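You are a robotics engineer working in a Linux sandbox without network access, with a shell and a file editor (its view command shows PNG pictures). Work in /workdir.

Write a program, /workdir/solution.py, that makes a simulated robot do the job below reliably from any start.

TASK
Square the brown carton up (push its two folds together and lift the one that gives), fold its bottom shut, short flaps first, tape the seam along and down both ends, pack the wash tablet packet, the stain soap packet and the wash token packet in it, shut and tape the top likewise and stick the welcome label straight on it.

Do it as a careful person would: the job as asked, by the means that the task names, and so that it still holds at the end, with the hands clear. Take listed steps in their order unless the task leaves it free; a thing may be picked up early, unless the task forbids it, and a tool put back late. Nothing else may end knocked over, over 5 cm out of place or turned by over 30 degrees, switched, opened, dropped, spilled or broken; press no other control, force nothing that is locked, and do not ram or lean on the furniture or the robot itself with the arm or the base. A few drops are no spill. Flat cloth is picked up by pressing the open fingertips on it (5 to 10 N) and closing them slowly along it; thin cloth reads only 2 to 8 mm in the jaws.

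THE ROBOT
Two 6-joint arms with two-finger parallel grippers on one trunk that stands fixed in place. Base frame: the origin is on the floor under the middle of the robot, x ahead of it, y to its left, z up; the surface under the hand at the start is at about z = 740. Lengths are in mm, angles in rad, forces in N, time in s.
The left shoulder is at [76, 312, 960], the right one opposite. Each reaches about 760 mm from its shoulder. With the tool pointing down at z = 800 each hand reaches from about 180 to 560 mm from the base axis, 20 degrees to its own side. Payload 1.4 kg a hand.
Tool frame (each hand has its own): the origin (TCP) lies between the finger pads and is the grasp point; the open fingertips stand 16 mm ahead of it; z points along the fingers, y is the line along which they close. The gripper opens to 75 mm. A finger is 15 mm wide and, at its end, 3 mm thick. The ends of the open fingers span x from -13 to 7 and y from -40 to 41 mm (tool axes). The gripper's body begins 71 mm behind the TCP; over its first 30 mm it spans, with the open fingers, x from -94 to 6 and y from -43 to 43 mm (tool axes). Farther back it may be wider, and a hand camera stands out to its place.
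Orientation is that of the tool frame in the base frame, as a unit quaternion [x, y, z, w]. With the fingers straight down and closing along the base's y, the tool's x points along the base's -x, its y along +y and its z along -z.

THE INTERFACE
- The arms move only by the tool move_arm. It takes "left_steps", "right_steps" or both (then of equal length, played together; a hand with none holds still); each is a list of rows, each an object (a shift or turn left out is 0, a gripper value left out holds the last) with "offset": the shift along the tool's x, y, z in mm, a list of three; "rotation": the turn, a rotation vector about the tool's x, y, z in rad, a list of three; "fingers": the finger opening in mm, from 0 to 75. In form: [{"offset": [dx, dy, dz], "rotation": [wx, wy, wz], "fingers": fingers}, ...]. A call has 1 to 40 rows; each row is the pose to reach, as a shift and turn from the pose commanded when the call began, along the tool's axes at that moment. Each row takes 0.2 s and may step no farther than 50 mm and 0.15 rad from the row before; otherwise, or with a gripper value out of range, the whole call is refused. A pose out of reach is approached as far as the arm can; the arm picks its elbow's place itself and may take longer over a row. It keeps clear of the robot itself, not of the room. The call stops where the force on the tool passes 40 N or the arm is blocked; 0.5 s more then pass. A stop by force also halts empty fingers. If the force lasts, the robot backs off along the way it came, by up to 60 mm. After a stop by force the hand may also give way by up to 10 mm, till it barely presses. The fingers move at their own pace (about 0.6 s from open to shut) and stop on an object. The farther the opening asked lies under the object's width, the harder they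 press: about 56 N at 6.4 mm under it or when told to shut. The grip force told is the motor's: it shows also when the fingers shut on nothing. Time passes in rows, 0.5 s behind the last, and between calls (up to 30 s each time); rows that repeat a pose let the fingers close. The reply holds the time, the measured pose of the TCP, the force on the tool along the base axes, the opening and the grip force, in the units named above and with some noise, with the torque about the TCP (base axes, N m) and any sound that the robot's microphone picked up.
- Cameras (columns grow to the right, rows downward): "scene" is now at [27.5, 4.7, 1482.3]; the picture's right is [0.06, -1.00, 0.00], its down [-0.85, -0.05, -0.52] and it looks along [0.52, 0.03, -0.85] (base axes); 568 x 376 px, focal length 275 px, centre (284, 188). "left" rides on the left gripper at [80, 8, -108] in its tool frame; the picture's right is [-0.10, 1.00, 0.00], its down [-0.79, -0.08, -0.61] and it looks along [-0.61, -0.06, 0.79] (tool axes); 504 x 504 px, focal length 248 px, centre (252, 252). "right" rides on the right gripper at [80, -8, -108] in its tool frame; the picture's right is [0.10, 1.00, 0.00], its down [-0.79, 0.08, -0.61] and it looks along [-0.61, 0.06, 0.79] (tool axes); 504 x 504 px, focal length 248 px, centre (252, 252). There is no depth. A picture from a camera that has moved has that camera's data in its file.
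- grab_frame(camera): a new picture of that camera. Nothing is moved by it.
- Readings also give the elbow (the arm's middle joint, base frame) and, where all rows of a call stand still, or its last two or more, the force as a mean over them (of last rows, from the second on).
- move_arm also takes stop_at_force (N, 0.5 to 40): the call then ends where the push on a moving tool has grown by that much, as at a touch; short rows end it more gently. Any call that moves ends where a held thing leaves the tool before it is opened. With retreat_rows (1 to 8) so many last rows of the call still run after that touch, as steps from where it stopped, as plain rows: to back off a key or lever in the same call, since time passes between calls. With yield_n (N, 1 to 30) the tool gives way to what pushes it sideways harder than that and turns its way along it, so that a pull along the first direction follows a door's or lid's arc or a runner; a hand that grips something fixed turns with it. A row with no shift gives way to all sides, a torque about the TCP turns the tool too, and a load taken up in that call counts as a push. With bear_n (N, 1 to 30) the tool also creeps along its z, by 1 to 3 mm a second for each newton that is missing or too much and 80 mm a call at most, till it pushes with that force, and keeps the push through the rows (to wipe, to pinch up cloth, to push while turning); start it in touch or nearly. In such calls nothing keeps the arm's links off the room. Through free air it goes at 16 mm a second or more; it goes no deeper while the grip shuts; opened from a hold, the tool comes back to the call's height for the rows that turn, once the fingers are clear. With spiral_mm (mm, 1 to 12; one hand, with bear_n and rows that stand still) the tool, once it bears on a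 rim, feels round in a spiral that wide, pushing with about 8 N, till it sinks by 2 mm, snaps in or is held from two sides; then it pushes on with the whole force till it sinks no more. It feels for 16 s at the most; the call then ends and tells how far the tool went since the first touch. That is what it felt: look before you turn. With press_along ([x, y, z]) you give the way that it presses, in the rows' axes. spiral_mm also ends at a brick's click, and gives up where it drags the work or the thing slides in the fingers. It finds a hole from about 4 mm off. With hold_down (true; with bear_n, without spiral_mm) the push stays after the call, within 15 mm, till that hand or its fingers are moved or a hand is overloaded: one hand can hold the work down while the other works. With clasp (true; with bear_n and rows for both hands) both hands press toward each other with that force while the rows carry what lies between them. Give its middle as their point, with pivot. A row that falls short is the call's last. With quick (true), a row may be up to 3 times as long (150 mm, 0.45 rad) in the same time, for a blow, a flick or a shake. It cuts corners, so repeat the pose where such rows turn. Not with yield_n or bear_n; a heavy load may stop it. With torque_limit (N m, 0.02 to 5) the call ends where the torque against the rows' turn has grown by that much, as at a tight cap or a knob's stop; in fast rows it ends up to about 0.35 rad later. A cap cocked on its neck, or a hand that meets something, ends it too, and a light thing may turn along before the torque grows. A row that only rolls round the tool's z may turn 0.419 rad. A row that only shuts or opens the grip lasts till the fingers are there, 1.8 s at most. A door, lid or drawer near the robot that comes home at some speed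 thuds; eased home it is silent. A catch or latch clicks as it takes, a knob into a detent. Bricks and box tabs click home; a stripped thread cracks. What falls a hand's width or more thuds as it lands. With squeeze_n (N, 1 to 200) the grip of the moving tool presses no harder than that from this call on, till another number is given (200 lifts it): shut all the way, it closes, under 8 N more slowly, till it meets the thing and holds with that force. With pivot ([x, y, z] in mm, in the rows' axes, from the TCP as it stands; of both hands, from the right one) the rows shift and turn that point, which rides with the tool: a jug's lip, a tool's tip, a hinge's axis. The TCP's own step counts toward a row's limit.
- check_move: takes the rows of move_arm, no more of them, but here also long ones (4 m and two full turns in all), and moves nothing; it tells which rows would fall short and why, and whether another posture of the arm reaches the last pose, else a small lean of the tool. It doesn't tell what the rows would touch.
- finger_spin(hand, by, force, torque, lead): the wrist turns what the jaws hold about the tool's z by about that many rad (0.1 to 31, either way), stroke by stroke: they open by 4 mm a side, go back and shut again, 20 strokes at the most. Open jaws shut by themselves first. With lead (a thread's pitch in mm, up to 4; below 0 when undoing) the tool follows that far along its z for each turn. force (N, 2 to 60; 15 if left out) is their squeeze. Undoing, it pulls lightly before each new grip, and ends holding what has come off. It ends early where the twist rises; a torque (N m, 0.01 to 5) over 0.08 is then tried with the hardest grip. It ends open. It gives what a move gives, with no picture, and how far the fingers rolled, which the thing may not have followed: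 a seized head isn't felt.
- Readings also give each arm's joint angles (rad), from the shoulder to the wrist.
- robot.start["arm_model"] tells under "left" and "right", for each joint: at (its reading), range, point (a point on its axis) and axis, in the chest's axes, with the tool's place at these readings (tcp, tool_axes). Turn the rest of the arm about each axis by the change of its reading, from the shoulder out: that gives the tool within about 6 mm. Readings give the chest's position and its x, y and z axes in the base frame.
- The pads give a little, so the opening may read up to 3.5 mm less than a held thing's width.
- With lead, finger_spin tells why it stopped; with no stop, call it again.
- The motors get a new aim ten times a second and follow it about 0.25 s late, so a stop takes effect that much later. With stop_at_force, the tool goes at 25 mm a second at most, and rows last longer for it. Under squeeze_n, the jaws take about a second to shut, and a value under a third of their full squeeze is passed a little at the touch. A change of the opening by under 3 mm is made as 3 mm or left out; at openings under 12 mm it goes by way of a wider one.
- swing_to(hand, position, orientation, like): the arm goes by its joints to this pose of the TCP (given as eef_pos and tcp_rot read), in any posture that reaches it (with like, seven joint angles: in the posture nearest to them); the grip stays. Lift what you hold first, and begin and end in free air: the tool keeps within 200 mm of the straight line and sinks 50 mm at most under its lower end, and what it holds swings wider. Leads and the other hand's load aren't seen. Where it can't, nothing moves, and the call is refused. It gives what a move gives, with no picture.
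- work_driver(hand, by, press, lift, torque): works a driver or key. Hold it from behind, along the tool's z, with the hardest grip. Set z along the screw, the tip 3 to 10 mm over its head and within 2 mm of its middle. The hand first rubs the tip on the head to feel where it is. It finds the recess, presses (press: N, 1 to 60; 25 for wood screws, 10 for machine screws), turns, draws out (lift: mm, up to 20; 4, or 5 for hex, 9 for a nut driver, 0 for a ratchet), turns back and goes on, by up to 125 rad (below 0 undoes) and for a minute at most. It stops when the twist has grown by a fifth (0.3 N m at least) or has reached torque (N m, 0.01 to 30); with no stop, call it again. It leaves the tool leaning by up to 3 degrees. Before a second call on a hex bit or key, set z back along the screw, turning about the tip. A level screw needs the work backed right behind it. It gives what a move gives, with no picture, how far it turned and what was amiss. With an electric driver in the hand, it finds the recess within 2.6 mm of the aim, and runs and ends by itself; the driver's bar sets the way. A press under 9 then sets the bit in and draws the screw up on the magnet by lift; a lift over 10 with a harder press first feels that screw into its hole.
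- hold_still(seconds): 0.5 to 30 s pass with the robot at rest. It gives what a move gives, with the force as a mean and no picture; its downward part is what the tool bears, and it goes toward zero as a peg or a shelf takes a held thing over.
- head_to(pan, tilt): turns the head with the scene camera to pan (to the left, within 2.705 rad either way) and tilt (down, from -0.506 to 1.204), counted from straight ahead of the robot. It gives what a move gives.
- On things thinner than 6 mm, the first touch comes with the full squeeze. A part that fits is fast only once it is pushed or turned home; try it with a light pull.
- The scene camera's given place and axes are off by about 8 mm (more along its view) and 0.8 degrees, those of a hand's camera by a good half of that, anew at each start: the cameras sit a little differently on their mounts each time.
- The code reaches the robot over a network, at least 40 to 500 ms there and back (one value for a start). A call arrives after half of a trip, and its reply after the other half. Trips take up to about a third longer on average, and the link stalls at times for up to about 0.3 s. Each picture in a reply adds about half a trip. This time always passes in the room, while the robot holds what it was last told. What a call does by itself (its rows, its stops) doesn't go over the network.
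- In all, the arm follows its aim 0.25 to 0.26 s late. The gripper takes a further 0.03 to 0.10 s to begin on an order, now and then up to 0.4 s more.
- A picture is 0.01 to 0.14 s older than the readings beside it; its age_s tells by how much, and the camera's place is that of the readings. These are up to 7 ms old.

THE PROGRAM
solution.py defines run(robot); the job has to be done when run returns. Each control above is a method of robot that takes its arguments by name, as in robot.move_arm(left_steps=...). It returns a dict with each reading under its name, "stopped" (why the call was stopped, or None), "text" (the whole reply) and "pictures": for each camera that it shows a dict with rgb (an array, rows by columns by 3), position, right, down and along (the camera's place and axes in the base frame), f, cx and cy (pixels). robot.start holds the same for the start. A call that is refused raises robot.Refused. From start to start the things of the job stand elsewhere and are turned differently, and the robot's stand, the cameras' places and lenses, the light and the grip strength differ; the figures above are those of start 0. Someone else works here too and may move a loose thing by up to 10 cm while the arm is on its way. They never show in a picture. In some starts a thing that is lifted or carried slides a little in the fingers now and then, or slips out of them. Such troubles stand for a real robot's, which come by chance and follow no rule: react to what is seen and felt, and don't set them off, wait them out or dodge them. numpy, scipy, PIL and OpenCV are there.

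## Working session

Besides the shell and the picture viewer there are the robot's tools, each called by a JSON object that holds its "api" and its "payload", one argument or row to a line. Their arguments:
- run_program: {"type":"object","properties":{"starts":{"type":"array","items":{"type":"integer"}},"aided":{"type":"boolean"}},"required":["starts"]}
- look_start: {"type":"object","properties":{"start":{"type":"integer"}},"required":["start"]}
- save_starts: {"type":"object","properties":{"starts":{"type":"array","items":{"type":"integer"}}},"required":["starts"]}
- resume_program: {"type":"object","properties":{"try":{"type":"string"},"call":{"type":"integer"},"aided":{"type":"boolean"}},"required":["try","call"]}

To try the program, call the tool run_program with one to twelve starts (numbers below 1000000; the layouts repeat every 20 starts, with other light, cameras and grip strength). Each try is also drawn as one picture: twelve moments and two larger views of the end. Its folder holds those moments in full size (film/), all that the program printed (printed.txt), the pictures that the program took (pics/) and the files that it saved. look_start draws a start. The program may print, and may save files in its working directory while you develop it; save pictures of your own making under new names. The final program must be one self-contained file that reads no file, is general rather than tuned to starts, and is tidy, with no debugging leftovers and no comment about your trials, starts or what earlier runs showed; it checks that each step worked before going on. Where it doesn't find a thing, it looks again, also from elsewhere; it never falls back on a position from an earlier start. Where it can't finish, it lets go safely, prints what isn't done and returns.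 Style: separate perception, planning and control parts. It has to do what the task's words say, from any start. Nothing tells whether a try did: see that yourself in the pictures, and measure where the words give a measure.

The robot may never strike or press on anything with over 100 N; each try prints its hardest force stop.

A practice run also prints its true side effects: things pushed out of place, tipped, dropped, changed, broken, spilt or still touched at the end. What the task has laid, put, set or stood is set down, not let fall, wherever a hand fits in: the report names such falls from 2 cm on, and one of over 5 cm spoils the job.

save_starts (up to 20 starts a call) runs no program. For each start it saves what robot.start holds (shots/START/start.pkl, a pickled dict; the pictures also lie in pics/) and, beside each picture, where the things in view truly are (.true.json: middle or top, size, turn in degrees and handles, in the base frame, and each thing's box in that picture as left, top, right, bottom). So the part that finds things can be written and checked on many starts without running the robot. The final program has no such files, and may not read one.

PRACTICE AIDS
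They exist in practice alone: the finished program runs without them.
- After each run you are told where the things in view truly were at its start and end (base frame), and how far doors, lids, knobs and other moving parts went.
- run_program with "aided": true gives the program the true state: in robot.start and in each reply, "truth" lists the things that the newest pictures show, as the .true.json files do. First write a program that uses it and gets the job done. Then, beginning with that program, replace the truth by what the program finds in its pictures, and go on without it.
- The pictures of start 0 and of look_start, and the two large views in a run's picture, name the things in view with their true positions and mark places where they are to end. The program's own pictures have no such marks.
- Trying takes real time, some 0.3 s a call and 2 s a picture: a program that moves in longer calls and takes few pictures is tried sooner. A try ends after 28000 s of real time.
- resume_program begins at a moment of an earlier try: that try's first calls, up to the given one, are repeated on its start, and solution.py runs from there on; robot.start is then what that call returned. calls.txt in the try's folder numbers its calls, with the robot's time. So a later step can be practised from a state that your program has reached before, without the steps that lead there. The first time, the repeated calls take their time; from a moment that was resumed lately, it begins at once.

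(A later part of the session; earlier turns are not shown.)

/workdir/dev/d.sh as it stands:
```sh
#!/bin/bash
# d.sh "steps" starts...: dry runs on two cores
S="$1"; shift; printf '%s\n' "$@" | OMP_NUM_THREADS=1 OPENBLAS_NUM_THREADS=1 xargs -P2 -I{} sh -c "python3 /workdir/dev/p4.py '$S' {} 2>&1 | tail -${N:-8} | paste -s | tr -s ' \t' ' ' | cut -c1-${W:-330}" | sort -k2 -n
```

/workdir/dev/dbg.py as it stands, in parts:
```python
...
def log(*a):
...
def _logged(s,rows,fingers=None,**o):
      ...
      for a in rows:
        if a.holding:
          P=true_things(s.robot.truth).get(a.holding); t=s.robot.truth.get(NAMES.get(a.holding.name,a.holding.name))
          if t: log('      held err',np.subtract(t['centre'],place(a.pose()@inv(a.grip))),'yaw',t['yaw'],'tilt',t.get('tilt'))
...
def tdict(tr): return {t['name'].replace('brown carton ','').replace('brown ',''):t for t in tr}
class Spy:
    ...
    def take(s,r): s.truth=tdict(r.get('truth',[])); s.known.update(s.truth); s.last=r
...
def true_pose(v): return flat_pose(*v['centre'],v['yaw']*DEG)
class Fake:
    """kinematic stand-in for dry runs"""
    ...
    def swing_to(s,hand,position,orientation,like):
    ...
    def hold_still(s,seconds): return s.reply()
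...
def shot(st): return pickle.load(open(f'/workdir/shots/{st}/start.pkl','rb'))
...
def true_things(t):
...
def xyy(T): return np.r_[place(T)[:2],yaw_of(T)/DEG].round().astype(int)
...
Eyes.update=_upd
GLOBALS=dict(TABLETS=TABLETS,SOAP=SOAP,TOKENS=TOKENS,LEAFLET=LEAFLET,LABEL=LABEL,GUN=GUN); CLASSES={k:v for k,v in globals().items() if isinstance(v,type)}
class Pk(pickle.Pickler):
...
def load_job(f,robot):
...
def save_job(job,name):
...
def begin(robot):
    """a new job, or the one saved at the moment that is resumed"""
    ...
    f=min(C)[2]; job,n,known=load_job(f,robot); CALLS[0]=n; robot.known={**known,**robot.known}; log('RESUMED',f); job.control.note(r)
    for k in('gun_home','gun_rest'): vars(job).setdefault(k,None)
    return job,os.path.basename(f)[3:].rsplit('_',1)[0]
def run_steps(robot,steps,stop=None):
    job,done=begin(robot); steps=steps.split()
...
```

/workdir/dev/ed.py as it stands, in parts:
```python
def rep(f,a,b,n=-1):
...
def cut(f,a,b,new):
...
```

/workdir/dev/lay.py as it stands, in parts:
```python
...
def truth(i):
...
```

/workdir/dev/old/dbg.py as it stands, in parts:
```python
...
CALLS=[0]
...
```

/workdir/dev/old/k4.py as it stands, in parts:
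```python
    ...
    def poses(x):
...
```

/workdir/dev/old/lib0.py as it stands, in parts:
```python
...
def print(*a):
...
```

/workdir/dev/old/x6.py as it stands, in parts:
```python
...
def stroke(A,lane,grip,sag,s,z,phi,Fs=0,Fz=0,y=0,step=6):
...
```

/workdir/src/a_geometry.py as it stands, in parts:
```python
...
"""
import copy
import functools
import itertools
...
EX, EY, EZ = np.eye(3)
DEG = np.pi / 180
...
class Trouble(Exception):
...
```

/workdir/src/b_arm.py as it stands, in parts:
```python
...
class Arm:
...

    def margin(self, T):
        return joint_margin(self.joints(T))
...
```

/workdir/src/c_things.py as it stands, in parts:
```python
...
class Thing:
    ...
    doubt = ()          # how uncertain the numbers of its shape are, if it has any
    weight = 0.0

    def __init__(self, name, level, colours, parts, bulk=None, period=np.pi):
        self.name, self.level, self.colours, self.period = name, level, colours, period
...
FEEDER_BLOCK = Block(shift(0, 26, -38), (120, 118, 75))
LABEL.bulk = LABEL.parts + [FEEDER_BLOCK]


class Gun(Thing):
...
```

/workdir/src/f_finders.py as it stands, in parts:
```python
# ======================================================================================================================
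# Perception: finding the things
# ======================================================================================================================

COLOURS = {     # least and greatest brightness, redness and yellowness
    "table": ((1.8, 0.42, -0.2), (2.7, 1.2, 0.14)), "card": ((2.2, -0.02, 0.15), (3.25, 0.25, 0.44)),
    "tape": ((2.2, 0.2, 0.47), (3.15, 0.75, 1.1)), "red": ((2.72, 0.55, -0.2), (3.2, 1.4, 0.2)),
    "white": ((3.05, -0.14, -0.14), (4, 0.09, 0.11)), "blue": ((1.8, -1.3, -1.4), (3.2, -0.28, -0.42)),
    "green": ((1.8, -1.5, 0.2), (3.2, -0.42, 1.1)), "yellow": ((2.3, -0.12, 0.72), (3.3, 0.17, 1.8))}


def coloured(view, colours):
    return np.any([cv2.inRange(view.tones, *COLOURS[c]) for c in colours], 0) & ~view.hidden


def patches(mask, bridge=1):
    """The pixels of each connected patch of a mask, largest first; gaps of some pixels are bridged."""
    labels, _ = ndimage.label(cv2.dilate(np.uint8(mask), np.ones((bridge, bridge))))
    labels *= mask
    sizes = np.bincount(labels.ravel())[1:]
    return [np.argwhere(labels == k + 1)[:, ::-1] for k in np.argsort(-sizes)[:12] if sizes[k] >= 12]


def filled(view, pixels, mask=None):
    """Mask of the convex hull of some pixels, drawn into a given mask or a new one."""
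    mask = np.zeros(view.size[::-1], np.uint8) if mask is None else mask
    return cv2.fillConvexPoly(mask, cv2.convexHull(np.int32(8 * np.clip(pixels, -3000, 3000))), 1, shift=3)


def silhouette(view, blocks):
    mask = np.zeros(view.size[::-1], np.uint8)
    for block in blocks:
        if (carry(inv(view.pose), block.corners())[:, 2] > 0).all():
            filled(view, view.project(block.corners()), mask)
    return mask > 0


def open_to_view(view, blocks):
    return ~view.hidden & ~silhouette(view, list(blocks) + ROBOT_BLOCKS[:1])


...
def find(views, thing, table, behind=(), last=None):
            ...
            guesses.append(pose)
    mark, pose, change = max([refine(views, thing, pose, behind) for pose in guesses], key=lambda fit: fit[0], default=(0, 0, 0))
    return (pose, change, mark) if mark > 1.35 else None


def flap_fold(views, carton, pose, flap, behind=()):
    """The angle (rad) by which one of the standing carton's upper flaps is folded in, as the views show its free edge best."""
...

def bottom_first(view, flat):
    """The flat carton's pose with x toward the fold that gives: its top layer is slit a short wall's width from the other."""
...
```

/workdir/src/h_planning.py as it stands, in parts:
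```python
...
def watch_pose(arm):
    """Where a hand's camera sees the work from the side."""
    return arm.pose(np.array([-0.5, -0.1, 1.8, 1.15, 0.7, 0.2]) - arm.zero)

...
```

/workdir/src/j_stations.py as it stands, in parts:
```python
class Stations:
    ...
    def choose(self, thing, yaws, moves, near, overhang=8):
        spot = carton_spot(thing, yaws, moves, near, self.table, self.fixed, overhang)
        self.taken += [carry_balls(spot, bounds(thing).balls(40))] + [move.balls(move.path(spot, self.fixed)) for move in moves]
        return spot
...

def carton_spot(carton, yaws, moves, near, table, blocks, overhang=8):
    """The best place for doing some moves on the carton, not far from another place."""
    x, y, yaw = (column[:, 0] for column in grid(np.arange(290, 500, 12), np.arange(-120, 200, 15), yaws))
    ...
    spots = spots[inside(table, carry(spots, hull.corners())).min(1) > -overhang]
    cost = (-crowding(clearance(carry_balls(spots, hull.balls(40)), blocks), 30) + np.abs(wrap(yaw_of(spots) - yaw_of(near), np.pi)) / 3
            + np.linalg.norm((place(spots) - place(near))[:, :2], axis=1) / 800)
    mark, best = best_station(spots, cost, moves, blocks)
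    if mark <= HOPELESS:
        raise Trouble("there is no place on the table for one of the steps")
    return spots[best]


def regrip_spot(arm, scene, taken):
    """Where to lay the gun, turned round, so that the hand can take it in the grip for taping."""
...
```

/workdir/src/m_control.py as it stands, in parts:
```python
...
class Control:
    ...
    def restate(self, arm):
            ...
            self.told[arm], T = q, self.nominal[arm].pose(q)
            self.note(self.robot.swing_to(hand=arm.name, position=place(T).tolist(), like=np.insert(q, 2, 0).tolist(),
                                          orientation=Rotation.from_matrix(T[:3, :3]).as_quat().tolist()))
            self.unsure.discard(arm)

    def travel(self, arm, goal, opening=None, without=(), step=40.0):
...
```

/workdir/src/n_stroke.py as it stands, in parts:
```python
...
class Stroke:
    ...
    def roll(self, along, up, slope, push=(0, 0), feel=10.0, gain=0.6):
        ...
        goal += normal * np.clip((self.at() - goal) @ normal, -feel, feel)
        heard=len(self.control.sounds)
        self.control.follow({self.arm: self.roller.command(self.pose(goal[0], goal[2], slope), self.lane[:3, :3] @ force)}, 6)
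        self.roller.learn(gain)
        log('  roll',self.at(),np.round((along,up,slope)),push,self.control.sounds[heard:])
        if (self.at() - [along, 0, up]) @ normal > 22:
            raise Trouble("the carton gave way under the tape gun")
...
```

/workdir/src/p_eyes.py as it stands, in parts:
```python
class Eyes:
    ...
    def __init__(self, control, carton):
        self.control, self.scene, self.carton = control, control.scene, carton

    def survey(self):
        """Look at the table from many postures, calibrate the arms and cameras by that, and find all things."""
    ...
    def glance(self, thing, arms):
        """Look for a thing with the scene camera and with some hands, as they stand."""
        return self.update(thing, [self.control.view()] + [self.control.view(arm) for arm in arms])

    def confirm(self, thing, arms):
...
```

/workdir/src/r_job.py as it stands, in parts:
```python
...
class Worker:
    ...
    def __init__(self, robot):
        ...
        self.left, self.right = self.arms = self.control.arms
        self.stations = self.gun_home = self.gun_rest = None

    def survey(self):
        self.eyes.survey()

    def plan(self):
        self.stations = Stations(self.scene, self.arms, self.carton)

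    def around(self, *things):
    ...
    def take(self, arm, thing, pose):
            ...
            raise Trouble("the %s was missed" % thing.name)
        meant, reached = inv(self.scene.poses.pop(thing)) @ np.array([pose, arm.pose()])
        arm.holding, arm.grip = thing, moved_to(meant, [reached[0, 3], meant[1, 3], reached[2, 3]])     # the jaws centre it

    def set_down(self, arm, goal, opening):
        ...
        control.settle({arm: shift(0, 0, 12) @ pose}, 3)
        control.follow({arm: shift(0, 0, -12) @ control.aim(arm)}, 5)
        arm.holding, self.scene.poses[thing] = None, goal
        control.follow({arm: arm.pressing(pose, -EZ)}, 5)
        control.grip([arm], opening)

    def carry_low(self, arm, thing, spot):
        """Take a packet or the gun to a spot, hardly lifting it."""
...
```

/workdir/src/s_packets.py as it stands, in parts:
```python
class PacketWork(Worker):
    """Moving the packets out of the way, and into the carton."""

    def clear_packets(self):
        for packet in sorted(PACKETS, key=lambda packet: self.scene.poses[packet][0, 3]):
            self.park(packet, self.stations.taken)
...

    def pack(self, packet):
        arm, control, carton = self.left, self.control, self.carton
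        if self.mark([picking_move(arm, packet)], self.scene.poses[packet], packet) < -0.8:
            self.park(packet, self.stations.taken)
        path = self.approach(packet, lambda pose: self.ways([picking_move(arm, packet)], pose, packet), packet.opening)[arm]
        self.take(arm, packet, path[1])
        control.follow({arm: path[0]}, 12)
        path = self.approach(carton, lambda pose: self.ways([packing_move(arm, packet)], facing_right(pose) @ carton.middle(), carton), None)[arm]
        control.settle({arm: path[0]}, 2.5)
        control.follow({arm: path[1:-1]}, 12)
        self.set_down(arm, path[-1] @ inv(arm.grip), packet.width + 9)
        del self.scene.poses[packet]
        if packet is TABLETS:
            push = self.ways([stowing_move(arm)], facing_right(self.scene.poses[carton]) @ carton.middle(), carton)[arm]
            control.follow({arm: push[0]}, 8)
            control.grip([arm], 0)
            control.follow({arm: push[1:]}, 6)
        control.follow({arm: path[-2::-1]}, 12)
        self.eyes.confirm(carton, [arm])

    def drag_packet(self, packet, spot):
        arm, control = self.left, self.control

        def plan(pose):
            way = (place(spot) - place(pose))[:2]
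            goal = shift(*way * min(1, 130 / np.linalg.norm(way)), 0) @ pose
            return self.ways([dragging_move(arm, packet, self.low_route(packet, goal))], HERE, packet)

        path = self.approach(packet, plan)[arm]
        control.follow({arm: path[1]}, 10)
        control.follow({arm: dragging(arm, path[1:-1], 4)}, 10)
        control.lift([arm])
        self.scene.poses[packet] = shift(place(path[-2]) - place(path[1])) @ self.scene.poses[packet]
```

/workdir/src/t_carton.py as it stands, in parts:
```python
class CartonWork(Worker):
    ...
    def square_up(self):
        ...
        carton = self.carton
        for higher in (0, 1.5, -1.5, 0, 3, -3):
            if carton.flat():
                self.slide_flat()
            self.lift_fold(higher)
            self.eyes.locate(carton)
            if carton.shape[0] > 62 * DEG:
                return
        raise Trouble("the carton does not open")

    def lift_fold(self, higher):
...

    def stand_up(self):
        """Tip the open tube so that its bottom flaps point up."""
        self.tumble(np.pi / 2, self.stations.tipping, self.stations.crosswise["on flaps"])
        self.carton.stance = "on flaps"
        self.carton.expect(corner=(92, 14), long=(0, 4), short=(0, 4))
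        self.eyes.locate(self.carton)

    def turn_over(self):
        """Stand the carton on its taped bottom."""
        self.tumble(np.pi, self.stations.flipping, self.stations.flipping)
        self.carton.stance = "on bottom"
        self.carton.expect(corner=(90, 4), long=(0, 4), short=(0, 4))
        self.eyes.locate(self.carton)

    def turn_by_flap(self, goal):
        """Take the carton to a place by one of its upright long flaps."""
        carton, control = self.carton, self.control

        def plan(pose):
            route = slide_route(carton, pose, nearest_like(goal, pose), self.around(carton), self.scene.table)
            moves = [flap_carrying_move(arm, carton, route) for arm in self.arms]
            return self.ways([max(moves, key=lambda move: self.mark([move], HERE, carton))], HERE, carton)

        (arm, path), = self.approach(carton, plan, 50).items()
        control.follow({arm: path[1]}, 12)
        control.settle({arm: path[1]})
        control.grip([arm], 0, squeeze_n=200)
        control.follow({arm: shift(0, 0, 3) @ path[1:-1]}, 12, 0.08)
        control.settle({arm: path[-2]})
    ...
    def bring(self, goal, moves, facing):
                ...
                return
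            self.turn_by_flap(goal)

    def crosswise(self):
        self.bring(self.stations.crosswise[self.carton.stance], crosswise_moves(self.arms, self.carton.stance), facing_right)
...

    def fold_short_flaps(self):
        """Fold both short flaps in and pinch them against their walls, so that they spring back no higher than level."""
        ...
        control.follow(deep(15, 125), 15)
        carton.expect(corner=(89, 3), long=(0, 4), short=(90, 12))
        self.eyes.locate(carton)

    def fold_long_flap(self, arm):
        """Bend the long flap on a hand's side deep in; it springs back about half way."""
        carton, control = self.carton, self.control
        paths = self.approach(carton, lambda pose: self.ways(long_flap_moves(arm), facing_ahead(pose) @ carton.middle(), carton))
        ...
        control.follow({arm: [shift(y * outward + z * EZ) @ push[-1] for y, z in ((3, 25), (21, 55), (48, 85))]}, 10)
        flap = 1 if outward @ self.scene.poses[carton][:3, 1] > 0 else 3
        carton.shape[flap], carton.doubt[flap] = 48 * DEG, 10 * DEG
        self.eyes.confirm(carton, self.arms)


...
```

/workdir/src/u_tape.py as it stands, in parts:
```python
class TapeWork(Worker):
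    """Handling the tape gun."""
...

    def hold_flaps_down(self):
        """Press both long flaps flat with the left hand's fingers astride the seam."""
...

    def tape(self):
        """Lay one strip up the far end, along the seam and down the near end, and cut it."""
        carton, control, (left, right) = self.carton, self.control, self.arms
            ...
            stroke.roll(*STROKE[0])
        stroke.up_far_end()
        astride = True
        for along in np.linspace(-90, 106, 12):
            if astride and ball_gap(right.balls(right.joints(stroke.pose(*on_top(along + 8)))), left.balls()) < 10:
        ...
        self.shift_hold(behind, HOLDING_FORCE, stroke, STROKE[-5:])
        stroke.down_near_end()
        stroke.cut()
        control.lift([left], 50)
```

```bash
cd /workdir/dev; python3 - <<'E'
from ed import *
rep('h','np.array([-0.5, -0.1, 1.8, 1.15, 0.7, 0.2])','np.array([-0.46, -0.22, 1.95, 1.3, 0.74, -1.1])')
# ---- perception checks
cut('f','def flap_fold(','def bottom_first(','')
rep('f','''    mark, pose, change = max([refine(views, thing, pose, behind) for pose in guesses], key=lambda fit: fit[0], default=(0, 0, 0))
''','''    fits = [refine(views, thing, pose, behind) for pose in guesses]
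    mark, pose, change = max(fits, key=lambda fit: fit[0] + 0.1 * (last is not None and fit is fits[0]), default=(0, 0, 0))
''')
open('/workdir/src/g_checks.py','w').write('''# ======================================================================================================================
# Perception: telling whether a step has worked
# ======================================================================================================================


def colour_share(views, points, colours, behind=()):
    """Of the points that the views show, the share that has one of some colours; 0 if they show hardly any."""
    found = np.concatenate([view.sample(coloured(view, colours), view.project(points))[view.shows(points, behind)] for view in views])
    return found.mean() if len(found) > len(points) / 5 else 0.0


def gone(view, thing, pose, behind):
    """Whether bare table shows where a thing should be."""
    drawn = silhouette(view, thing.outline(pose)) & open_to_view(view, behind)
    return drawn.sum() > 40 and coloured(view, ["table"])[drawn].mean() > 0.4


def likeliest(view, cartons, table, behind):
    """Of some shapes that the carton may have, the one whose silhouette fits the view best."""
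    return max(cartons, key=lambda carton: max((overlap for overlap, _ in rough_poses(view, carton, table, behind)), default=0))


def short_flaps_in(view, middle):
    """Whether both short flaps lie level, bright against the dark gap between them. `middle` has its y away from the camera."""
    def brightness(xs):
        points = carry(middle, [(x, y, SHORT_HINGE) for x in xs for y in (12, 22, 32, 42)])
        return np.median(view.sample(view.tones, view.project(points))[:, 0])

    return all(brightness(end * np.array([50, 58, 66])) - brightness(end * np.array([8, 14, 20])) > 0.25 for end in (1, -1))


def long_flap_fold(views, carton, pose, flap, behind):
    """The angle by which a long flap of the standing carton is folded in, judged by where its rim shows best."""
    def support(angle):
        blocks = carton.outline(pose, (angle - carton.shape[flap]) * np.eye(5)[flap])
        own = blocks.pop(3 * flap - 2)
        rims = [Outline(view, view.pose, [own], blocks + behind, 3) for view in views]
        return sum((rim.likely.max(1) - 0.25) @ (rim.local[:, 2] > -0.4) for rim in rims)

    return max(np.arange(-12, 93, 4) * DEG, key=support)


def seam_taped(views, middle):
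    """Whether tape lies on both long flaps all along the seam."""
    return all(colour_share(views, carry(middle, [(x, y, LONG_HINGE + 2) for x in np.linspace(-95, 95, 20)]), ["tape"]) > 0.8 for y in (-8, 8))


def shows_inside(view, packet, middle):
    """Whether a packet's colour shows through the mouth of the open carton."""
    mouth = silhouette(view, [Block(middle @ shift(0, 0, SHORT_HINGE), (LONG, SHORT, 1))])
    return np.sum(mouth & coloured(view, packet.colours)) > 60


''')
# ---- things
rep('c','''LABEL.bulk = LABEL.parts + [FEEDER_BLOCK]
''','''LABEL.bulk = LABEL.parts + [FEEDER_BLOCK]
PEELED = Thing("peeled label", TABLE + ON_BOTTOM + LONG_HINGE + 2, ["white"], LABEL.parts)
''')
rep('c','''    weight = 0.0

''','''    weight = width = 0.0

''')
# ---- control
rep('m','''            self.note(self.robot.swing_to(hand=arm.name, position=place(T).tolist(), like=np.insert(q, 2, 0).tolist(),
                                          orientation=Rotation.from_matrix(T[:3, :3]).as_quat().tolist()))
            self.unsure.discard(arm)
''','''            with contextlib.suppress(self.robot.Refused):
                self.note(self.robot.swing_to(hand=arm.name, position=place(T).tolist(), like=np.insert(q, 2, 0).tolist(),
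                                              orientation=Rotation.from_matrix(T[:3, :3]).as_quat().tolist()))
                self.unsure.discard(arm)
''')
rep('a','import copy\n','import contextlib\nimport copy\n')
rep('b','''    def margin(self, T):''','''    def emptied(self):
        """Whether what it should hold has slipped out of its fingers."""
        return self.holding is not None and self.width < self.holding.width - 7

    def margin(self, T):''')
# ---- eyes
rep('p','''        self.control, self.scene, self.carton = control, control.scene, carton
''','''        self.control, self.scene, self.carton = control, control.scene, carton
        self.views = []         # those of the latest glance
''')
rep('p','''        return self.update(thing, [self.control.view()] + [self.control.view(arm) for arm in arms])
''','''        self.views = [self.control.view()] + [self.control.view(arm) for arm in arms]
        return self.update(thing, self.views)

    def review(self):
        """Find anew the small things that are no longer where they were seen last. Returns them."""
        scene, view = self.scene, self.control.view()
        moved = [thing for thing in PACKETS + [GUN] if thing in scene.poses and gone(view, thing, scene.poses[thing], scene.outlines([thing]))]
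        for thing in moved:
            self.locate(thing)
        return moved
''')
# ---- worker
rep('r','''        self.stations = self.gun_home = self.gun_rest = None

    def survey(self):
        self.eyes.survey()

    def plan(self):
        self.stations = Stations(self.scene, self.arms, self.carton)
''','''        self.stations = None
        self.taken_from = {}        # for each thing, the poses from which it has been picked up
''')
rep('r','''        meant, reached = inv(self.scene.poses.pop(thing)) @ np.array([pose, arm.pose()])
''','''        self.taken_from.setdefault(thing, []).append(self.scene.poses.pop(thing))
        meant, reached = inv(self.taken_from[thing][-1]) @ np.array([pose, arm.pose()])
''')
rep('r','''        control.follow({arm: shift(0, 0, -12) @ control.aim(arm)}, 5)
''','''        control.follow({arm: shift(0, 0, -12) @ control.aim(arm)}, 5)
        if arm.emptied():
            raise Trouble("the %s has slipped out of the hand" % thing.name)
''')
rep('r','''    def carry_low(self''','''    def put_back(self, arm):
        """Lay what a hand holds down where it was picked up."""
        control, thing = self.control, arm.holding
        spot = self.taken_from[thing][-1]
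        control.travel(arm, shift(0, 0, 70) @ spot @ arm.grip, step=25)
        control.follow({arm: shift(0, 0, 12) @ spot @ arm.grip}, 10)
        self.set_down(arm, spot, thing.opening)
        control.lift([arm], 70)
        self.eyes.confirm(thing, [arm])

    def carry_low(self''')
# ---- packets
cut('s','    def pack(self','    def drag_packet','''    def pack(self, packet):
        """Put a packet in the carton, unless it has got there already, and see it there."""
        arm, carton = self.left, self.carton
        if packet in self.scene.poses:
            self.crosswise()
            self.lower_in(packet)
        else:
            self.control.travel(arm, self.ways([packing_move(arm, packet)], facing_right(self.scene.poses[carton]) @ carton.middle(), carton)[arm][0], 0)
        self.eyes.confirm(carton, [arm])
        if not any(shows_inside(view, packet, self.scene.poses[carton] @ carton.middle()) for view in self.eyes.views):
            self.eyes.locate(packet)
            raise Trouble("the %s is not in the carton" % packet.name)

    def lower_in(self, packet):
        arm, control, carton = self.left, self.control, self.carton
        if self.mark([picking_move(arm, packet)], self.scene.poses[packet], packet) < -0.8:
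            self.park(packet, self.stations.taken)
        path = self.approach(packet, lambda pose: self.ways([picking_move(arm, packet)], pose, packet), packet.opening)[arm]
        self.take(arm, packet, path[1])
        control.follow({arm: path[0]}, 12)
        path = self.approach(carton, lambda pose: self.ways([packing_move(arm, packet)], facing_right(pose) @ carton.middle(), carton), None)[arm]
        control.settle({arm: path[0]}, 2.5)
        control.follow({arm: path[1:-1]}, 12)
        self.set_down(arm, path[-1] @ inv(arm.grip), packet.width + 9)
        del self.scene.poses[packet]
        if packet is TABLETS:
            push = self.ways([stowing_move(arm)], facing_right(self.scene.poses[carton]) @ carton.middle(), carton)[arm]
            control.follow({arm: push[0]}, 8)
            control.grip([arm], 0)
            control.follow({arm: push[1:]}, 6)
        control.follow({arm: path[-2::-1]}, 12)

''')
rep('s','class PacketWork(Worker):','class PacketWork(CartonWork):')
rep('s','''    def clear_packets(self):
        for packet in sorted(PACKETS, key=lambda packet: self.scene.poses[packet][0, 3]):''','''    def clear_packets(self):
        for packet in sorted(set(PACKETS) & set(self.scene.poses), key=lambda packet: self.scene.poses[packet][0, 3]):''')
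# ---- carton
cut('t','    def stand_up(self):','    def turn_by_flap','''    def stand_up(self):
        """Tip the open tube so that its bottom flaps point up."""
        carton, scene = self.carton, self.scene
        if carton.stance == "lying":
            self.square_up()
            self.tumble(np.pi / 2, self.stations.tipping, self.stations.crosswise["on flaps"])
        self.eyes.stand_back(watch_pose)
        shapes = [Carton(stance, carton.shape[0] / DEG) for stance in ("on flaps", "lying")]
        carton.stance = likeliest(self.control.view(), shapes, scene.table, scene.outlines([carton])).stance
        carton.expect(corner=(85, 14), long=(0, 4), short=(0, 4))
        self.eyes.locate(carton)
        if carton.stance == "lying":
            raise Trouble("the carton did not stand up")

    def turn_over(self):
        """Stand the carton on its taped bottom."""
        carton = self.carton
        if carton.stance == "on flaps":
            self.tumble(np.pi, self.stations.flipping, self.stations.flipping)
            carton.stance = "on bottom"
            carton.expect(corner=(90, 4), long=(0, 4), short=(0, 4))
        self.eyes.locate(carton)
        if seam_taped(self.eyes.views, self.scene.poses[carton] @ shift(0, 0, ON_FLAPS)):
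            carton.stance = "on flaps"
            carton.expect(long=(90, 2), short=(90, 2))
            raise Trouble("the carton did not turn over")

''')
rep('t','''        for higher in (0, 1.5, -1.5, 0, 3, -3):
            if carton.flat():
                self.slide_flat()
            self.lift_fold(higher)
            self.eyes.locate(carton)
            if carton.shape[0] > 62 * DEG:
                return
        raise Trouble("the carton does not open")
''','''        heights = [0, 1.5, -1.5, 0, 3, -3]
        while carton.shape[0] < 58 * DEG:
            if not heights:
                raise Trouble("the carton does not open")
            if carton.flat():
                self.slide_flat()
            self.lift_fold(heights.pop(0))
            self.eyes.locate(carton)
''')
rep('t','''            self.turn_by_flap(goal)

    def crosswise''','''            if carton.shape[[1, 3]].max() < 20 * DEG:
                self.turn_by_flap(goal)
            else:
                self.move_shut(goal)

    def crosswise''')
rep('t','''    def fold_short_flaps(self):''','''    def fold_shut(self):
        """Fold the upper flaps in, the short ones first; each of them only if it still stands."""
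        carton = self.carton
        if carton.shape[[2, 4]].min() < 45 * DEG:
            self.crosswise()
            if carton.stance == "on flaps":
                self.true_up()
            self.fold_short_flaps()
        for arm in self.arms:
            self.lengthwise()
            if carton.shape[self.long_flap(arm)] < 25 * DEG:
                self.fold_long_flap(arm)

    def long_flap(self, arm):
        """The number in the carton's shape of the long flap on a hand's side."""
        return 1 if arm.side * self.scene.poses[self.carton][0, 0] > 0 else 3

    def fold_short_flaps(self):''')
rep('t','''        carton.expect(corner=(89, 3), long=(0, 4), short=(90, 12))
        self.eyes.locate(carton)
''','''        carton.expect(corner=(89, 3), long=(0, 4), short=(90, 12))
        self.eyes.locate(carton)
        if not short_flaps_in(self.eyes.views[0], facing_right(self.scene.poses[carton]) @ carton.middle()):
            carton.expect(short=(0, 20))
            raise Trouble("a short flap has not stayed down")
''')
rep('t','''        flap = 1 if outward @ self.scene.poses[carton][:3, 1] > 0 else 3
        carton.shape[flap], carton.doubt[flap] = 48 * DEG, 10 * DEG
        self.eyes.confirm(carton, self.arms)
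''','''        flap = self.long_flap(arm)
        carton.shape[flap], carton.doubt[flap] = 48 * DEG, 10 * DEG
        self.eyes.confirm(carton, self.arms)
        carton.shape[flap] = long_flap_fold(self.eyes.views, carton, self.scene.poses[carton], flap, self.scene.outlines([carton]))
        if carton.shape[flap] < 25 * DEG:
            raise Trouble("a long flap has not stayed bent")
''')
# ---- tape
cut('u','class TapeWork','    def hold_flaps_down','''class TapeWork(CartonWork):
    """Taping a seam."""

    def tape_seam(self):
        """Tape the upper seam; a second strip goes over one that was heard to fail."""
        carton = self.carton
        self.lengthwise()
        self.fetch_gun()
        self.hold_flaps_down()
        sound = self.lay_strip()
        if not sound:
            self.hold_flaps_down()
            sound = self.lay_strip()
        self.control.travel(self.left, rest_pose(self.left))
        self.put_back(self.right)
        self.eyes.locate(carton)
        if not seam_taped(self.eyes.views, self.scene.poses[carton] @ carton.middle()):
            carton.expect(long=(65, 25))
            raise Trouble("the tape does not cover the seam")
        if not sound:
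            raise Trouble("the tape does not reach down both ends in one piece")

    def fetch_gun(self):
        """Take the gun in the grip for taping; it has to be turned round on the table for that."""
        arm, scene = self.right, self.scene
        if self.mark([wielding_move(arm)], scene.poses[GUN], GUN) < -0.5:
            self.carry_low(arm, GUN, regrip_spot(arm, scene, self.stations.taken))
            self.eyes.confirm(GUN, [arm])
        path = self.approach(GUN, lambda pose: self.ways([wielding_move(arm)], pose, GUN), GUN.opening)[arm]
        self.take(arm, GUN, path[1])
        self.control.follow({arm: path[0]}, 10)

    def return_gun(self):
        home = self.taken_from[GUN][0]
        for _ in range(3):
            if np.less(gap_between(self.scene.poses[GUN], home), (15, 0.15)).all():
                return
            self.carry_low(self.right, GUN, home)
            self.eyes.confirm(GUN, [self.right])
        raise Trouble("the tape gun is not back in its place")

''')
rep('u','''    def tape(self):
        """Lay one strip up the far end, along the seam and down the near end, and cut it."""''','''    def lay_strip(self):
        """Lay one strip up the far end, along the seam and down the near end, and cut it. Returns whether it sounded right."""''')
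rep('u','''        stroke.up_far_end()
''','''        stroke.up_far_end()
        began = stroke.heard("rip") > 0
''')
rep('u','''        stroke.down_near_end()
        stroke.cut()
        control.lift([left], 50)''','''        along_top = stroke.heard("rip")
        stroke.down_near_end()
        sound = began and stroke.heard("rip") > along_top and not stroke.heard("snap")
        stroke.cut()
        control.lift([left], 50)
        return sound
''')
rep('n','''        heard=len(self.control.sounds)
''','')
rep('n','''        log('  roll',self.at(),np.round((along,up,slope)),push,self.control.sounds[heard:])
''','')
open('/workdir/src/v_label.py','w').write('''class LabelWork(CartonWork):
    """Putting the label on the shut carton."""
    peeled = laid = False

    def stick_label(self):
        arm, scene = self.right, self.scene
        roll = max(ROLLS, key=lambda roll: self.mark([peeling_move(arm, roll)], scene.poses[LABEL], LABEL))
        if not self.peeled:
            self.present(roll)
            self.peel_label(roll)
        if not self.laid:
            self.lay_label(roll)
        self.smooth_label()

    def present(self, roll):
        """Turn the carton so that the hand can lay the label on it."""
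        carton, scene, move = self.carton, self.scene, laying_move(self.right, roll)
        anywhere = Move(move.arm, carton.middle() @ LABEL_SPOTS[:, None, None] @ move.paths, move.cost, 12, room=move.room)
        self.move_shut(carton_spot(carton, np.arange(-105, 61, 15), [anywhere], scene.poses[carton], scene.table, self.around(carton)))

    def label_spot(self, pose, roll):
        """Of the places for the label on the carton at a pose, the one where both hands have the most room."""
        arm, move, blocks = self.right, laying_move(self.right, roll), self.around(self.carton)

        def mark(spot):
            laying, way = move.best(spot, blocks, None, HOPELESS)
            held = arm.balls(arm.joints(spot @ move.paths[way, 5]))
            return min(laying, dabbing_move(self.left, [(0, -10, 0)]).best(spot, blocks, held, HOPELESS)[0])

        return max(pose @ self.carton.middle() @ LABEL_SPOTS, key=mark)

    def peel_label(self, roll):
        """Pinch the label's end, led by the hand's own camera, and draw it off the feeder."""
        control, arm = self.control, self.right
        path = self.approach(LABEL, lambda pose: self.ways([peeling_move(arm, roll)], pose, LABEL), 34)[arm]
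        label = self.scene.poses[LABEL]
        path = inv(label) @ path
        for pose in path[:2]:
            control.follow({arm: label @ pose}, 8)
            seen = sighted(control.view(arm), LABEL, label)
            label = label if seen is None else seen
            control.settle({arm: label @ pose}, 1.2)
        control.follow({arm: [control.aim(arm)] * 5}, fingers={arm: (34, 6)}, squeeze_n=200)
        control.grip([arm], 0)
        control.follow({arm: label @ path[2:]}, 8)
        far_end = carry(label, [(x, y, 0) for x in np.linspace(-30, 30, 7) for y in np.linspace(20, 50, 4)])
        if colour_share([control.view(arm)], far_end, ["white"]) > 0.5:
            raise Trouble("the label has stayed on its feeder")
        self.peeled = True
        arm.holding, arm.grip = PEELED, label_pinch(BITE - LABEL.size[1] / 2, 0, -DROOP, roll)

    def lay_label(self, roll):
        """Lay the label on the carton, and pin it there with the left hand while the right one lets go."""
        carton, control, (left, right) = self.carton, self.control, self.arms
        path = self.approach(carton, lambda pose: self.ways([laying_move(right, roll)], self.label_spot(pose, roll), carton), None)[right]
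        spot = self.label_spot(self.scene.poses[carton], roll)
        pin = dabbing_move(left, [(0, 35, 0), (0, 12, 0), (0, -10, 0)]).path(spot, self.around(carton), right.balls(right.joints(path[5])))
        control.settle({right: path[0]})
        right.holding, self.laid, self.label_place = None, True, inv(self.scene.poses[carton]) @ spot
        control.follow({right: control.corrected(right, path[1])}, 6)
        control.follow({right: path[2:6]}, 5)
        control.travel(left, pin[0], 0)
        control.follow({left: dabs(left, pin[1:-1], 7)[:-1]}, 14)
        control.follow({right: shift(0, 0, 5) @ path[5]}, 3, fingers={right: (0, 12)})
        control.follow({right: path[6:]}, 5)
        control.lift([left], 45)

    def find_label(self):
        """The label's pose on the carton."""
        carton, scene = self.carton, self.scene
        self.eyes.locate(carton)
        spot = scene.poses[carton] @ self.label_place
        found = find(self.eyes.views, PEELED, scene.table, scene.outlines([carton]), spot)
        if found is None or gap_between(found[0], spot)[0] > 60:
            raise Trouble("the label is not on the carton")
        return found[0]

    def smooth_label(self):
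        """Press the whole label down, from its middle outward, and see that it lies straight."""
        arm, control = self.left, self.control
        spots = [(x, y, 0) for x in (0, -26, 26) for y in np.linspace(49, -49, 7)]
        path = dabbing_move(arm, spots).path(self.find_label(), self.around(self.carton), arm.other.balls())
        control.travel(arm, path[0], 0)
        control.follow({arm: np.r_[dabs(arm, path[1:-1], 7), path[-1:]]}, 14)
        askew = wrap(yaw_of(self.find_label()) - yaw_of(self.scene.poses[self.carton]), np.pi / 2)
        if abs(askew) > 8 * DEG:
            print("The label lies %.0f degrees askew." % abs(askew / DEG))


def dabs(arm, poses, force):
    """Commands that press the fingertips down at one pose after the other."""
    above, pressed = shift(0, 0, 12) @ poses, arm.pressing(poses, -force * EZ)
    return np.stack([above, above, pressed, pressed, pressed, above], 1).reshape(-1, 4, 4)


''')
open('/workdir/src/w_run.py','w').write('''class Job(PacketWork, TapeWork, LabelWork):
    """The steps in their order. Each checks its result and can be begun again after trouble."""

    def steps(self):
        packing = [("pack the " + packet.name, functools.partial(self.pack, packet)) for packet in PACKETS]
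        return [("find the things", self.eyes.survey), ("make room", self.make_room),
                ("square the carton up", self.square_up), ("stand the carton up", self.stand_up),
                ("fold the bottom shut", self.fold_shut), ("tape the bottom", self.tape_seam),
                ("turn the carton over", self.turn_over), *packing,
                ("fold the top shut", self.fold_shut), ("tape the top", self.tape_seam),
                ("stick the label on", self.stick_label), ("put the tape gun back", self.return_gun)]

    def make_room(self):
        self.stations = Stations(self.scene, self.arms, self.carton)
        self.clear_packets()

    def attempt(self, name, step):
        """Do a step, beginning it again after trouble. Returns whether it is done."""
        for again in range(4):
            try:
                if again:
                    self.recover()
                if self.stations and set(self.eyes.review()) & set(PACKETS):
                    self.clear_packets()
                step()
                return True
            except Trouble as trouble:
                print("Trouble (%s): %s." % (name, trouble))
        return False

    def let_go(self):
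        """Get the hands off the work and put down what they hold, but for the peeled label. Returns what they have lost."""
        control, lost = self.control, []
        for arm in self.arms:
            if arm.emptied():
                lost.append(arm.holding)
                arm.holding = None
            if not arm.holding and arm.width < 9:
                control.play({arm: arm.pose()[None]}, {arm: 20})
            if clearance(arm.balls(), self.scene.blocks()) < 15:
                back = shift(0, 0, 20) @ arm.pose() @ shift(0, 0, -25)
                control.play(in_rows({arm: np.array([control.aim(arm), arm.pose(), back])}, 10, 0.1))
        for arm in self.arms:
            if arm.holding not in (None, PEELED):
                self.put_back(arm)
        return lost

    def recover(self):
        """Free the hands and look for the things again."""
        for thing in self.let_go():
            try:
                self.eyes.locate(thing)
            except Trouble:
                if thing is GUN:        # a packet may have fallen into the carton
                    raise
        if self.stations:
            self.eyes.locate(self.carton)

    def withdraw(self):
        """Leave the hands empty and clear of everything."""
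        for action in (self.let_go, functools.partial(self.eyes.stand_back, rest_pose, OPEN)):
            try:
                action()
            except Trouble as trouble:
                print("Trouble (clear the hands): %s." % trouble)


def run(robot):
    job = Job(robot)
    steps = job.steps()
    while steps and job.attempt(*steps[0]):
        del steps[0]
    job.withdraw()
    print("Not done: %s." % ", ".join(name for name, _ in steps) if steps else "Done.")


''')
E
cd /workdir/src; git mv s_packets.py u_packets.py 2>/dev/null || mv s_packets.py tt_packets.py; mv tt_packets.py x.tmp; mv t_carton.py s_carton.py; mv x.tmp t_packets.py; ls; cat ../dev/ed.py
```

```text
a_geometry.py
b_arm.py
c_things.py
d_outlines.py
e_calibration.py
f_finders.py
g_checks.py
h_planning.py
i_moves.py
j_stations.py
m_control.py
n_stroke.py
p_eyes.py
r_job.py
s_carton.py
t_packets.py
u_tape.py
v_label.py
w_run.py
def rep(f,a,b,n=-1):
    f='/workdir/src/'+[g for g in __import__('os').listdir('/workdir/src') if g.startswith(f+'_')][0] if len(f)==1 else f
    s=open(f).read(); assert a in s,(f,a); open(f,'w').write(s.replace(a,b,n))
def cut(f,a,b,new):
    f='/workdir/src/'+[g for g in __import__('os').listdir('/workdir/src') if g.startswith(f+'_')][0] if len(f)==1 else f
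    s=open(f).read(); i=s.index(a); j=s.index(b,i+1) if b else len(s); open(f,'w').write(s[:i]+new+s[j:])
```

```bash
cd /workdir/dev; python3 - <<'E'
from ed import *
rep('w','''("stick the label on", self.stick_label), ("put the tape gun back", self.return_gun)]''','''("put the tape gun back", self.return_gun), ("stick the label on", self.stick_label)]''')
rep('u','''        self.lengthwise()
        self.fetch_gun()
''','''        if not self.right.holding:
            self.lengthwise()
            self.fetch_gun()
''')
cut('dbg.py','def run_steps(',None,'''def print(*a,**k):
    if DRY[0]: __import__('builtins').print(*a,**k)
    else: log('PRINT',*a); __import__('builtins').print(*a,**k)
def _stepped(name,ck):
    f=getattr(Job,name)
    def g(s,*a):
        if not DRY[0]: log('STEP',name,*[getattr(x,'name','') for x in a])
        r=f(s,*a)
        if ck: checkpoint(s,name)
        return r
    setattr(Job,name,g)
def checkpoint(job,name):
    if not DRY[0]: job.control.note(job.control.robot.hold_still(seconds=.5)); v=job.eyes.views; job.eyes.views=[]; save_job(job,name); job.eyes.views=v
for n in 'slide_flat true_up fold_short_flaps fold_long_flap fetch_gun turn_by_flap present peel_label'.split(): _stepped(n,1)
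for n in 'lift_fold clasp park drag_packet carry_low hold_flaps_down lay_strip put_back lower_in lay_label smooth_label recover'.split(): _stepped(n,0)
_roll=Stroke.roll
def _r(s,along,up,slope,push=(0,0),**k):
    n=len(s.control.sounds)
    try: _roll(s,along,up,slope,push,**k)
    finally: log('  roll',s.at(),np.round((along,up,slope)),push,s.control.sounds[n:])
Stroke.roll=_r
_T=Trouble.__init__
def _ti(s,*a):
    import traceback
    _T(s,*a)
    if not DRY[0] or os.environ.get('V'): log('RAISE',*a,' < '.join('%s:%d'%(f.name,f.lineno) for f in traceback.extract_stack()[-2::-1] if f.name not in('g','_logged','_upd','_r'))[:150])
Trouble.__init__=_ti
STOP=[None]; AFTER={}
def run(robot):
    job,done=begin(robot); steps=job.steps(); job.eyes.views=[]
    job.n=getattr(job,'n',0)
    while job.n<len(steps):
        name=steps[job.n][0]; log('==== STEP',name,'#%d'%CALLS[0]); t0=time.process_time()
        try:
            if not job.attempt(*steps[job.n]): break
            if name in AFTER: AFTER[name](job)
        except Exception as e:
            import traceback; log('FAIL',name,''.join(traceback.format_exception(e)[-6:])); return
        job.n+=1; checkpoint(job,'%d-%s'%(job.n,name.split()[0])); log('   cpu %.0f'%(time.process_time()-t0))
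        if job.n==STOP[0]: return
    job.withdraw(); print('Not done: '+steps[job.n][0] if job.n<len(steps) else 'Done.')
    job.control.view(); log('FINAL',{k:(v['centre'],v.get('yaw')) for k,v in job.control.robot.truth.items() if 'label' in k or 'packet' in k or 'gun' in k or k=='carton'})
''')
rep('dbg.py',"    for k in('gun_home','gun_rest'): vars(job).setdefault(k,None)\n","")
rep('dbg.py',"LABEL=LABEL,GUN=GUN)","LABEL=LABEL,GUN=GUN,PEELED=PEELED)")
rep('dbg.py',"if a.holding:\n          P=","if a.holding and a.holding is not PEELED:\n          P=")
E
cat > go.sh <<'E'
#!/bin/bash
# go.sh [number of steps] [experiment file]: development build
cd /workdir/dev; (cat extra.py $2; echo "STOP[0]=${1:-None}") > x0.py; ./mk.sh x0.py
E
cat > p4.py <<'E'
exec(open('/workdir/dev/base.py').read())
import lay
_take=Worker.take
def _t(s,arm,thing,pose):
    w=thing.width; thing.width=0
    try: _take(s,arm,thing,pose)
    finally: thing.width=w; s.control.robot._r.w[arm.name]=w; arm.width=w
Worker.take=_t; Arm.sag=lambda s,q:0; Contact.command=lambda s,g,f=None:g; Contact.learn=lambda s,g=0:0; Control.trace=lambda s,p,h=None:s.follow(p)
Arm.pressing=lambda s,T,f,at=None:T
Stroke.heard=lambda s,k:0 if k=='snap' else CALLS[0]
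short_flaps_in=shows_inside=lambda *a:True; long_flap_fold=lambda *a:46*DEG; sighted=lambda *a:None; colour_share=lambda *a:0; gone=lambda *a:False
likeliest=lambda v,c,*a:c[0]; seam_taped=lambda *a:sys._getframe(1).f_code.co_name!='turn_over'; find=lambda v,t,tb,b,last:(last,0,2)
_lf=Job.lift_fold
def lf(s,h):
    sp=np.linalg.norm; _lf(s,h)
    if s.carton.flat(): s.carton.expect(corner=(20,10))
Job.lift_fold=lf
def job_of(st):
    J=Job(Spy(Fake(shot(st)))); S=J.scene; t=tdict(lay.truth(st).values())
    for f in glob.glob('/workdir/dev/k/known%d.pkl'%st): t={**pickle.load(open(f,'rb')),**t}
    f=sorted(glob.glob(f'/workdir/runs/*_start{st}/ck_survey*.pkl')+glob.glob(f'/workdir/runs/*_start{st}/ck_1-find*.pkl'))
    if f:
        O=load_job(f[-1],None)[0]; S.table=O.scene.table; S.poses={(J.carton if isinstance(k,Carton) else k):v for k,v in O.scene.poses.items()}
    else:
        V,t=pickle.load(open(f'/workdir/dev/k/v{st}.pkl','rb')); S.table=find_table(V['scene'][0])
        S.poses=true_things(t); S.poses[J.carton]=moved_to(true_pose(t['carton']),carry(true_pose(t['carton']),[75,0,-2]))
    S.unseen=S.sides(S.table[:,1].min(),S.table[:,1].max())
    if S.poses[LABEL][0,1]<0: S.poses[LABEL]=S.poses[LABEL]@turn(EZ,np.pi)
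    J.eyes.update=lambda *a:True; J.control.view=lambda a=None:None
    return J
if __name__=='__main__':
  for st in map(int,sys.argv[2:]):
    J=job_of(st); print('\n==',st,end=' '); J.eyes.stand_back(rest_pose,OPEN)
    for name,step in J.steps()[1:int(sys.argv[1])]:
        t0=time.time()
        try: step()
        except Trouble as e:
            import traceback; print('  FAIL',name,e,'<'.join(f.name for f in traceback.extract_tb(e.__traceback__)[::-1] if f.name!='g')); break
        if time.time()-t0>15: print('  ',name,'%.0fs'%(time.time()-t0))
        if name=='tape the bottom': print('   gun',*[xyy(T) for T in J.taken_from[GUN]])
        if name=='make room': print('  ',*[xyy(J.scene.poses[p]) for p in PACKETS])
    print('   calls',CALLS[0]); CALLS[0]=0
E
./go.sh; time N=12 W=600 ./d.sh 20 12 3
```

```text
 == 3 FAIL make room the left hand has no posture for the step path<ways<plan<approach<drag_packet<park<clear_packets<make_room<<module> calls 20
 == 12 make room 46s [460 460 89] [341 422 142] [240 340 116] gun [ 433 -402 7] [ 470 -425 52] FAIL stick the label on the right hand has no posture for the step path<ways<<lambda><approach<peel_label<stick_label<<module> calls 371
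real	1m1.186s
user	1m28.238s
sys	0m23.467s
```

```bash
cd /workdir/dev; cat > t9.py <<'E'
exec(open('p4.py').read().split("if __name__")[0])
for st in list(range(10))+[12]:
    J=job_of(st); P=J.scene.poses[LABEL]; out=[]
    for roll in ROLLS:
        m=peeling_move(J.right,roll); out+=[np.round(m.ease(P)[1],1).tolist(), np.round(m.best(P,J.around(LABEL,J.carton,*PACKETS)),1)]
    print(st,xyy(P),xyy(J.scene.poses[GUN]),*out)
E
python3 t9.py
```

```text
0 [ 566 -255  -84] [ 428 -510   -5] [-3.4, 0.3, 0.9, 0.8, 0.8, 0.7, 0.6, 0.6, 0.5] [0.9 2. ] [-3.5, 0.3, 0.9, 0.8, 0.8, 0.7, 0.6, 0.6, 0.5] [0.9 2. ]
1 [ 464 -340  -85] [ 436 -517   -7] [-4.4, -3.4, 0.2, 0.3, 0.4, 0.6, 0.6, 0.6, 0.5] [0.6 6. ] [-6.0, -5.0, -3.6, -3.2, -0.1, 0.1, 0.4, 0.6, 0.5] [0.6 7. ]
2 [ 516 -228  -92] [ 474 -407   -2] [-4.4, -3.5, 0.4, 0.5, 0.6, 0.7, 0.6, 0.6, 0.5] [0.7 5. ] [-3.5, 0.3, 0.9, 0.8, 0.8, 0.7, 0.6, 0.6, 0.5] [0.9 2. ]
3 [ 426 -238  -89] [ 397 -412  -12] [-7.6, -6.9, -5.1, -3.7, -3.5, -3.3, -0.0, 0.3, 0.5] [0.5 8. ] [-5.4, -4.3, -3.3, -3.2, -0.0, 0.2, 0.4, 0.6, 0.5] [0.6 7. ]
4 [ 517 -298 -104] [ 348 -518    2] [-4.4, -3.5, 0.4, 0.5, 0.6, 0.7, 0.6, 0.5, 0.4] [0.7 5. ] [-3.3, 0.6, 0.9, 0.8, 0.8, 0.7, 0.6, 0.6, 0.5] [0.9 2. ]
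5 [ 440 -285  -90] [ 354 -438   -2] [-6.8, -5.9, -4.2, -3.5, -3.3, -0.1, 0.2, 0.4, 0.5] [0.5 8. ] [-6.3, -5.2, -3.7, -3.4, -3.2, 0.0, 0.3, 0.5, 0.5] [0.5 7. ]
6 [ 402 -262 -114] [ 416 -441    0] [-4.7, -4.1, -4.3, -4.3, -4.3, -4.3, -4.3, -4.3, -4.2] [-4.2  8. ] [0.9, 0.9, 0.9, 0.8, 0.8, 0.7, 0.6, 0.6, 0.5] [0.9 1. ]
7 [ 596 -309 -103] [ 456 -511    3] [-3.1, 0.6, 0.9, 0.8, 0.8, 0.7, 0.6, 0.6, 0.5] [0.9 2. ] [0.5, 0.9, 0.9, 0.8, 0.8, 0.7, 0.6, 0.6, 0.5] [0.9 1. ]
8 [ 584 -233  -90] [ 502 -384   -4] [-3.3, 0.4, 0.9, 0.8, 0.8, 0.7, 0.6, 0.6, 0.5] [0.9 2. ] [0.1, 0.8, 0.9, 0.8, 0.8, 0.7, 0.6, 0.6, 0.5] [0.9 2. ]
9 [ 575 -240 -100] [ 454 -474  -15] [-3.2, 0.5, 0.9, 0.8, 0.6, 0.5, 0.4, 0.3, 0.3] [0.9 2. ] [0.6, 0.9, 0.9, 0.8, 0.8, 0.7, 0.6, 0.6, 0.5] [0.9 1. ]
12 [ 547 -221  -81] [ 433 -402    7] [-3.7, 0.1, 0.9, 0.8, 0.8, 0.7, 0.6, 0.6, 0.5] [0.7 4. ] [-3.6, 0.1, 0.9, 0.8, 0.8, 0.7, 0.6, 0.6, 0.5] [0.9 2. ]
```

```bash
cd /workdir/dev; python3 - <<'E'
from ed import *
rep('j','''        spot = carton_spot(thing, yaws, moves, near, self.table, self.fixed, overhang)
''','''        mark, spot = carton_spot(thing, yaws, moves, near, self.table, self.fixed, overhang=overhang)
        if mark <= HOPELESS:
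            raise Trouble("there is no place on the table for one of the steps")
''')
rep('j','''def carton_spot(carton, yaws, moves, near, table, blocks, overhang=8):
    """The best place for doing some moves on the carton, not far from another place."""''','''def carton_spot(carton, yaws, moves, near, table, blocks, taken=None, overhang=8):
    """Mark and pose of the best place for doing some moves on the carton, not far from another place."""''')
rep('j','hull.balls(40)), blocks), 30)','hull.balls(40)), blocks, taken), 30)')
rep('j','''    if mark <= HOPELESS:
        raise Trouble("there is no place on the table for one of the steps")
    return spots[best]


def regrip''','''    return mark, spots[best]


def labelling_spot(arm, carton, scene):
    """Where the shut carton is to stand for its label, clear of the hand at the feeder, and the roll of that hand."""
    label, plans = scene.poses[LABEL], [(HOPELESS, 0, None)]
    for roll in ROLLS:
        peeling, laying = peeling_move(arm, roll), laying_move(arm, roll)
        mark, way = peeling.best(label, scene.blocks([LABEL, carton, "table"]), None, HOPELESS)
        anywhere = Move(arm, carton.middle() @ LABEL_SPOTS[:, None, None] @ laying.paths, laying.cost, 12, room=laying.room)
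        ease, spot = carton_spot(carton, np.arange(-105, 61, 15), [anywhere], scene.poses[carton], scene.table,
                                 scene.blocks([carton, "table"]), peeling.balls(label @ peeling.paths[way]))
        plans.append((min(mark, ease), roll, spot))
    _, roll, spot = max(plans, key=lambda plan: plan[0])
    if spot is None:
        raise Trouble("there is no place for labelling the carton")
    return spot, roll


def regrip''')
cut('v','    peeled = laid','    def label_spot','''    roll = None             # of the right hand about its fingers, from the feeder to the carton
    label_place = None      # on the carton, once the label has been laid there

    def stick_label(self):
        if self.label_place is None:
            if not self.right.holding:
                spot, self.roll = labelling_spot(self.right, self.carton, self.scene)
                self.move_shut(spot)
                self.peel_label(self.roll)
            self.lay_label(self.roll)
        self.smooth_label()

''')
rep('v','''        self.peeled = True
''','')
rep('v','right.holding, self.laid, self.label_place = None, True, inv','right.holding, self.label_place = None, inv')
rep('dbg.py','turn_by_flap present peel_label','turn_by_flap move_shut peel_label')
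E
cat > t9.py <<'E'
exec(open('p4.py').read().split("if __name__")[0])
J=job_of(3); J.eyes.stand_back(rest_pose,OPEN)
print(*[(k.name,xyy(v)) for k,v in J.scene.poses.items()],sep='\n')
_p=parking_spot
def parking_spot(a,p,s,t): r=_p(a,p,s,t); print('spot',p.name,xyy(s.poses[p]),None if r is None else xyy(r)); return r
try: J.make_room()
except Trouble as e: print(e)
S=J.stations; print(xyy(S.flat),xyy(S.tipping),J.scene.table.round().tolist())
E
python3 t9.py; cp ../shots/3/pics/*scene.png /tmp/a.png
```

```text
('wash tablet packet', array([589, 393,  78]))
('stain soap packet', array([ 597,  152, -116]))
('wash token packet', array([ 431,  313, -158]))
('label', array([ 426, -238,  -89]))
('tape gun', array([ 397, -412,  -12]))
('leaflet', array([671, 111,   1]))
('carton', array([340,  47, -92]))
spot wash token packet [ 431  313 -158] [ 480  360 -128]
spot wash token packet [ 480  360 -128] None
spot wash tablet packet [589 393  78] [540 280  78]
spot wash tablet packet [540 280  78] None
spot stain soap packet [ 597  152 -116] [ 340  520 -116]
the left hand has no posture for the step
[326 120 -90] [350  90 -80] [[899.0, 592.0], [888.0, 597.0], [876.0, 601.0], [871.0, 604.0], [718.0, 604.0], [234.0, 594.0], [220.0, 591.0], [217.0, 590.0], [215.0, 586.0], [212.0, 583.0], [207.0, 575.0], [201.0, 548.0], [200.0, 229.0], [199.0, -479.0], [199.0, -482.0], [199.0, -518.0], [199.0, -538.0], [199.0, -561.0], [199.0, -579.0], [202.0, -583.0], [204.0, -586.0], [207.0, -587.0], [215.0, -588.0], [312.0, -589.0], [782.0, -587.0], [856.0, -586.0], [868.0, -585.0], [879.0, -581.0], [892.0, -480.0], [894.0, -279.0], [894.0, -248.0], [895.0, -245.0]]
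```

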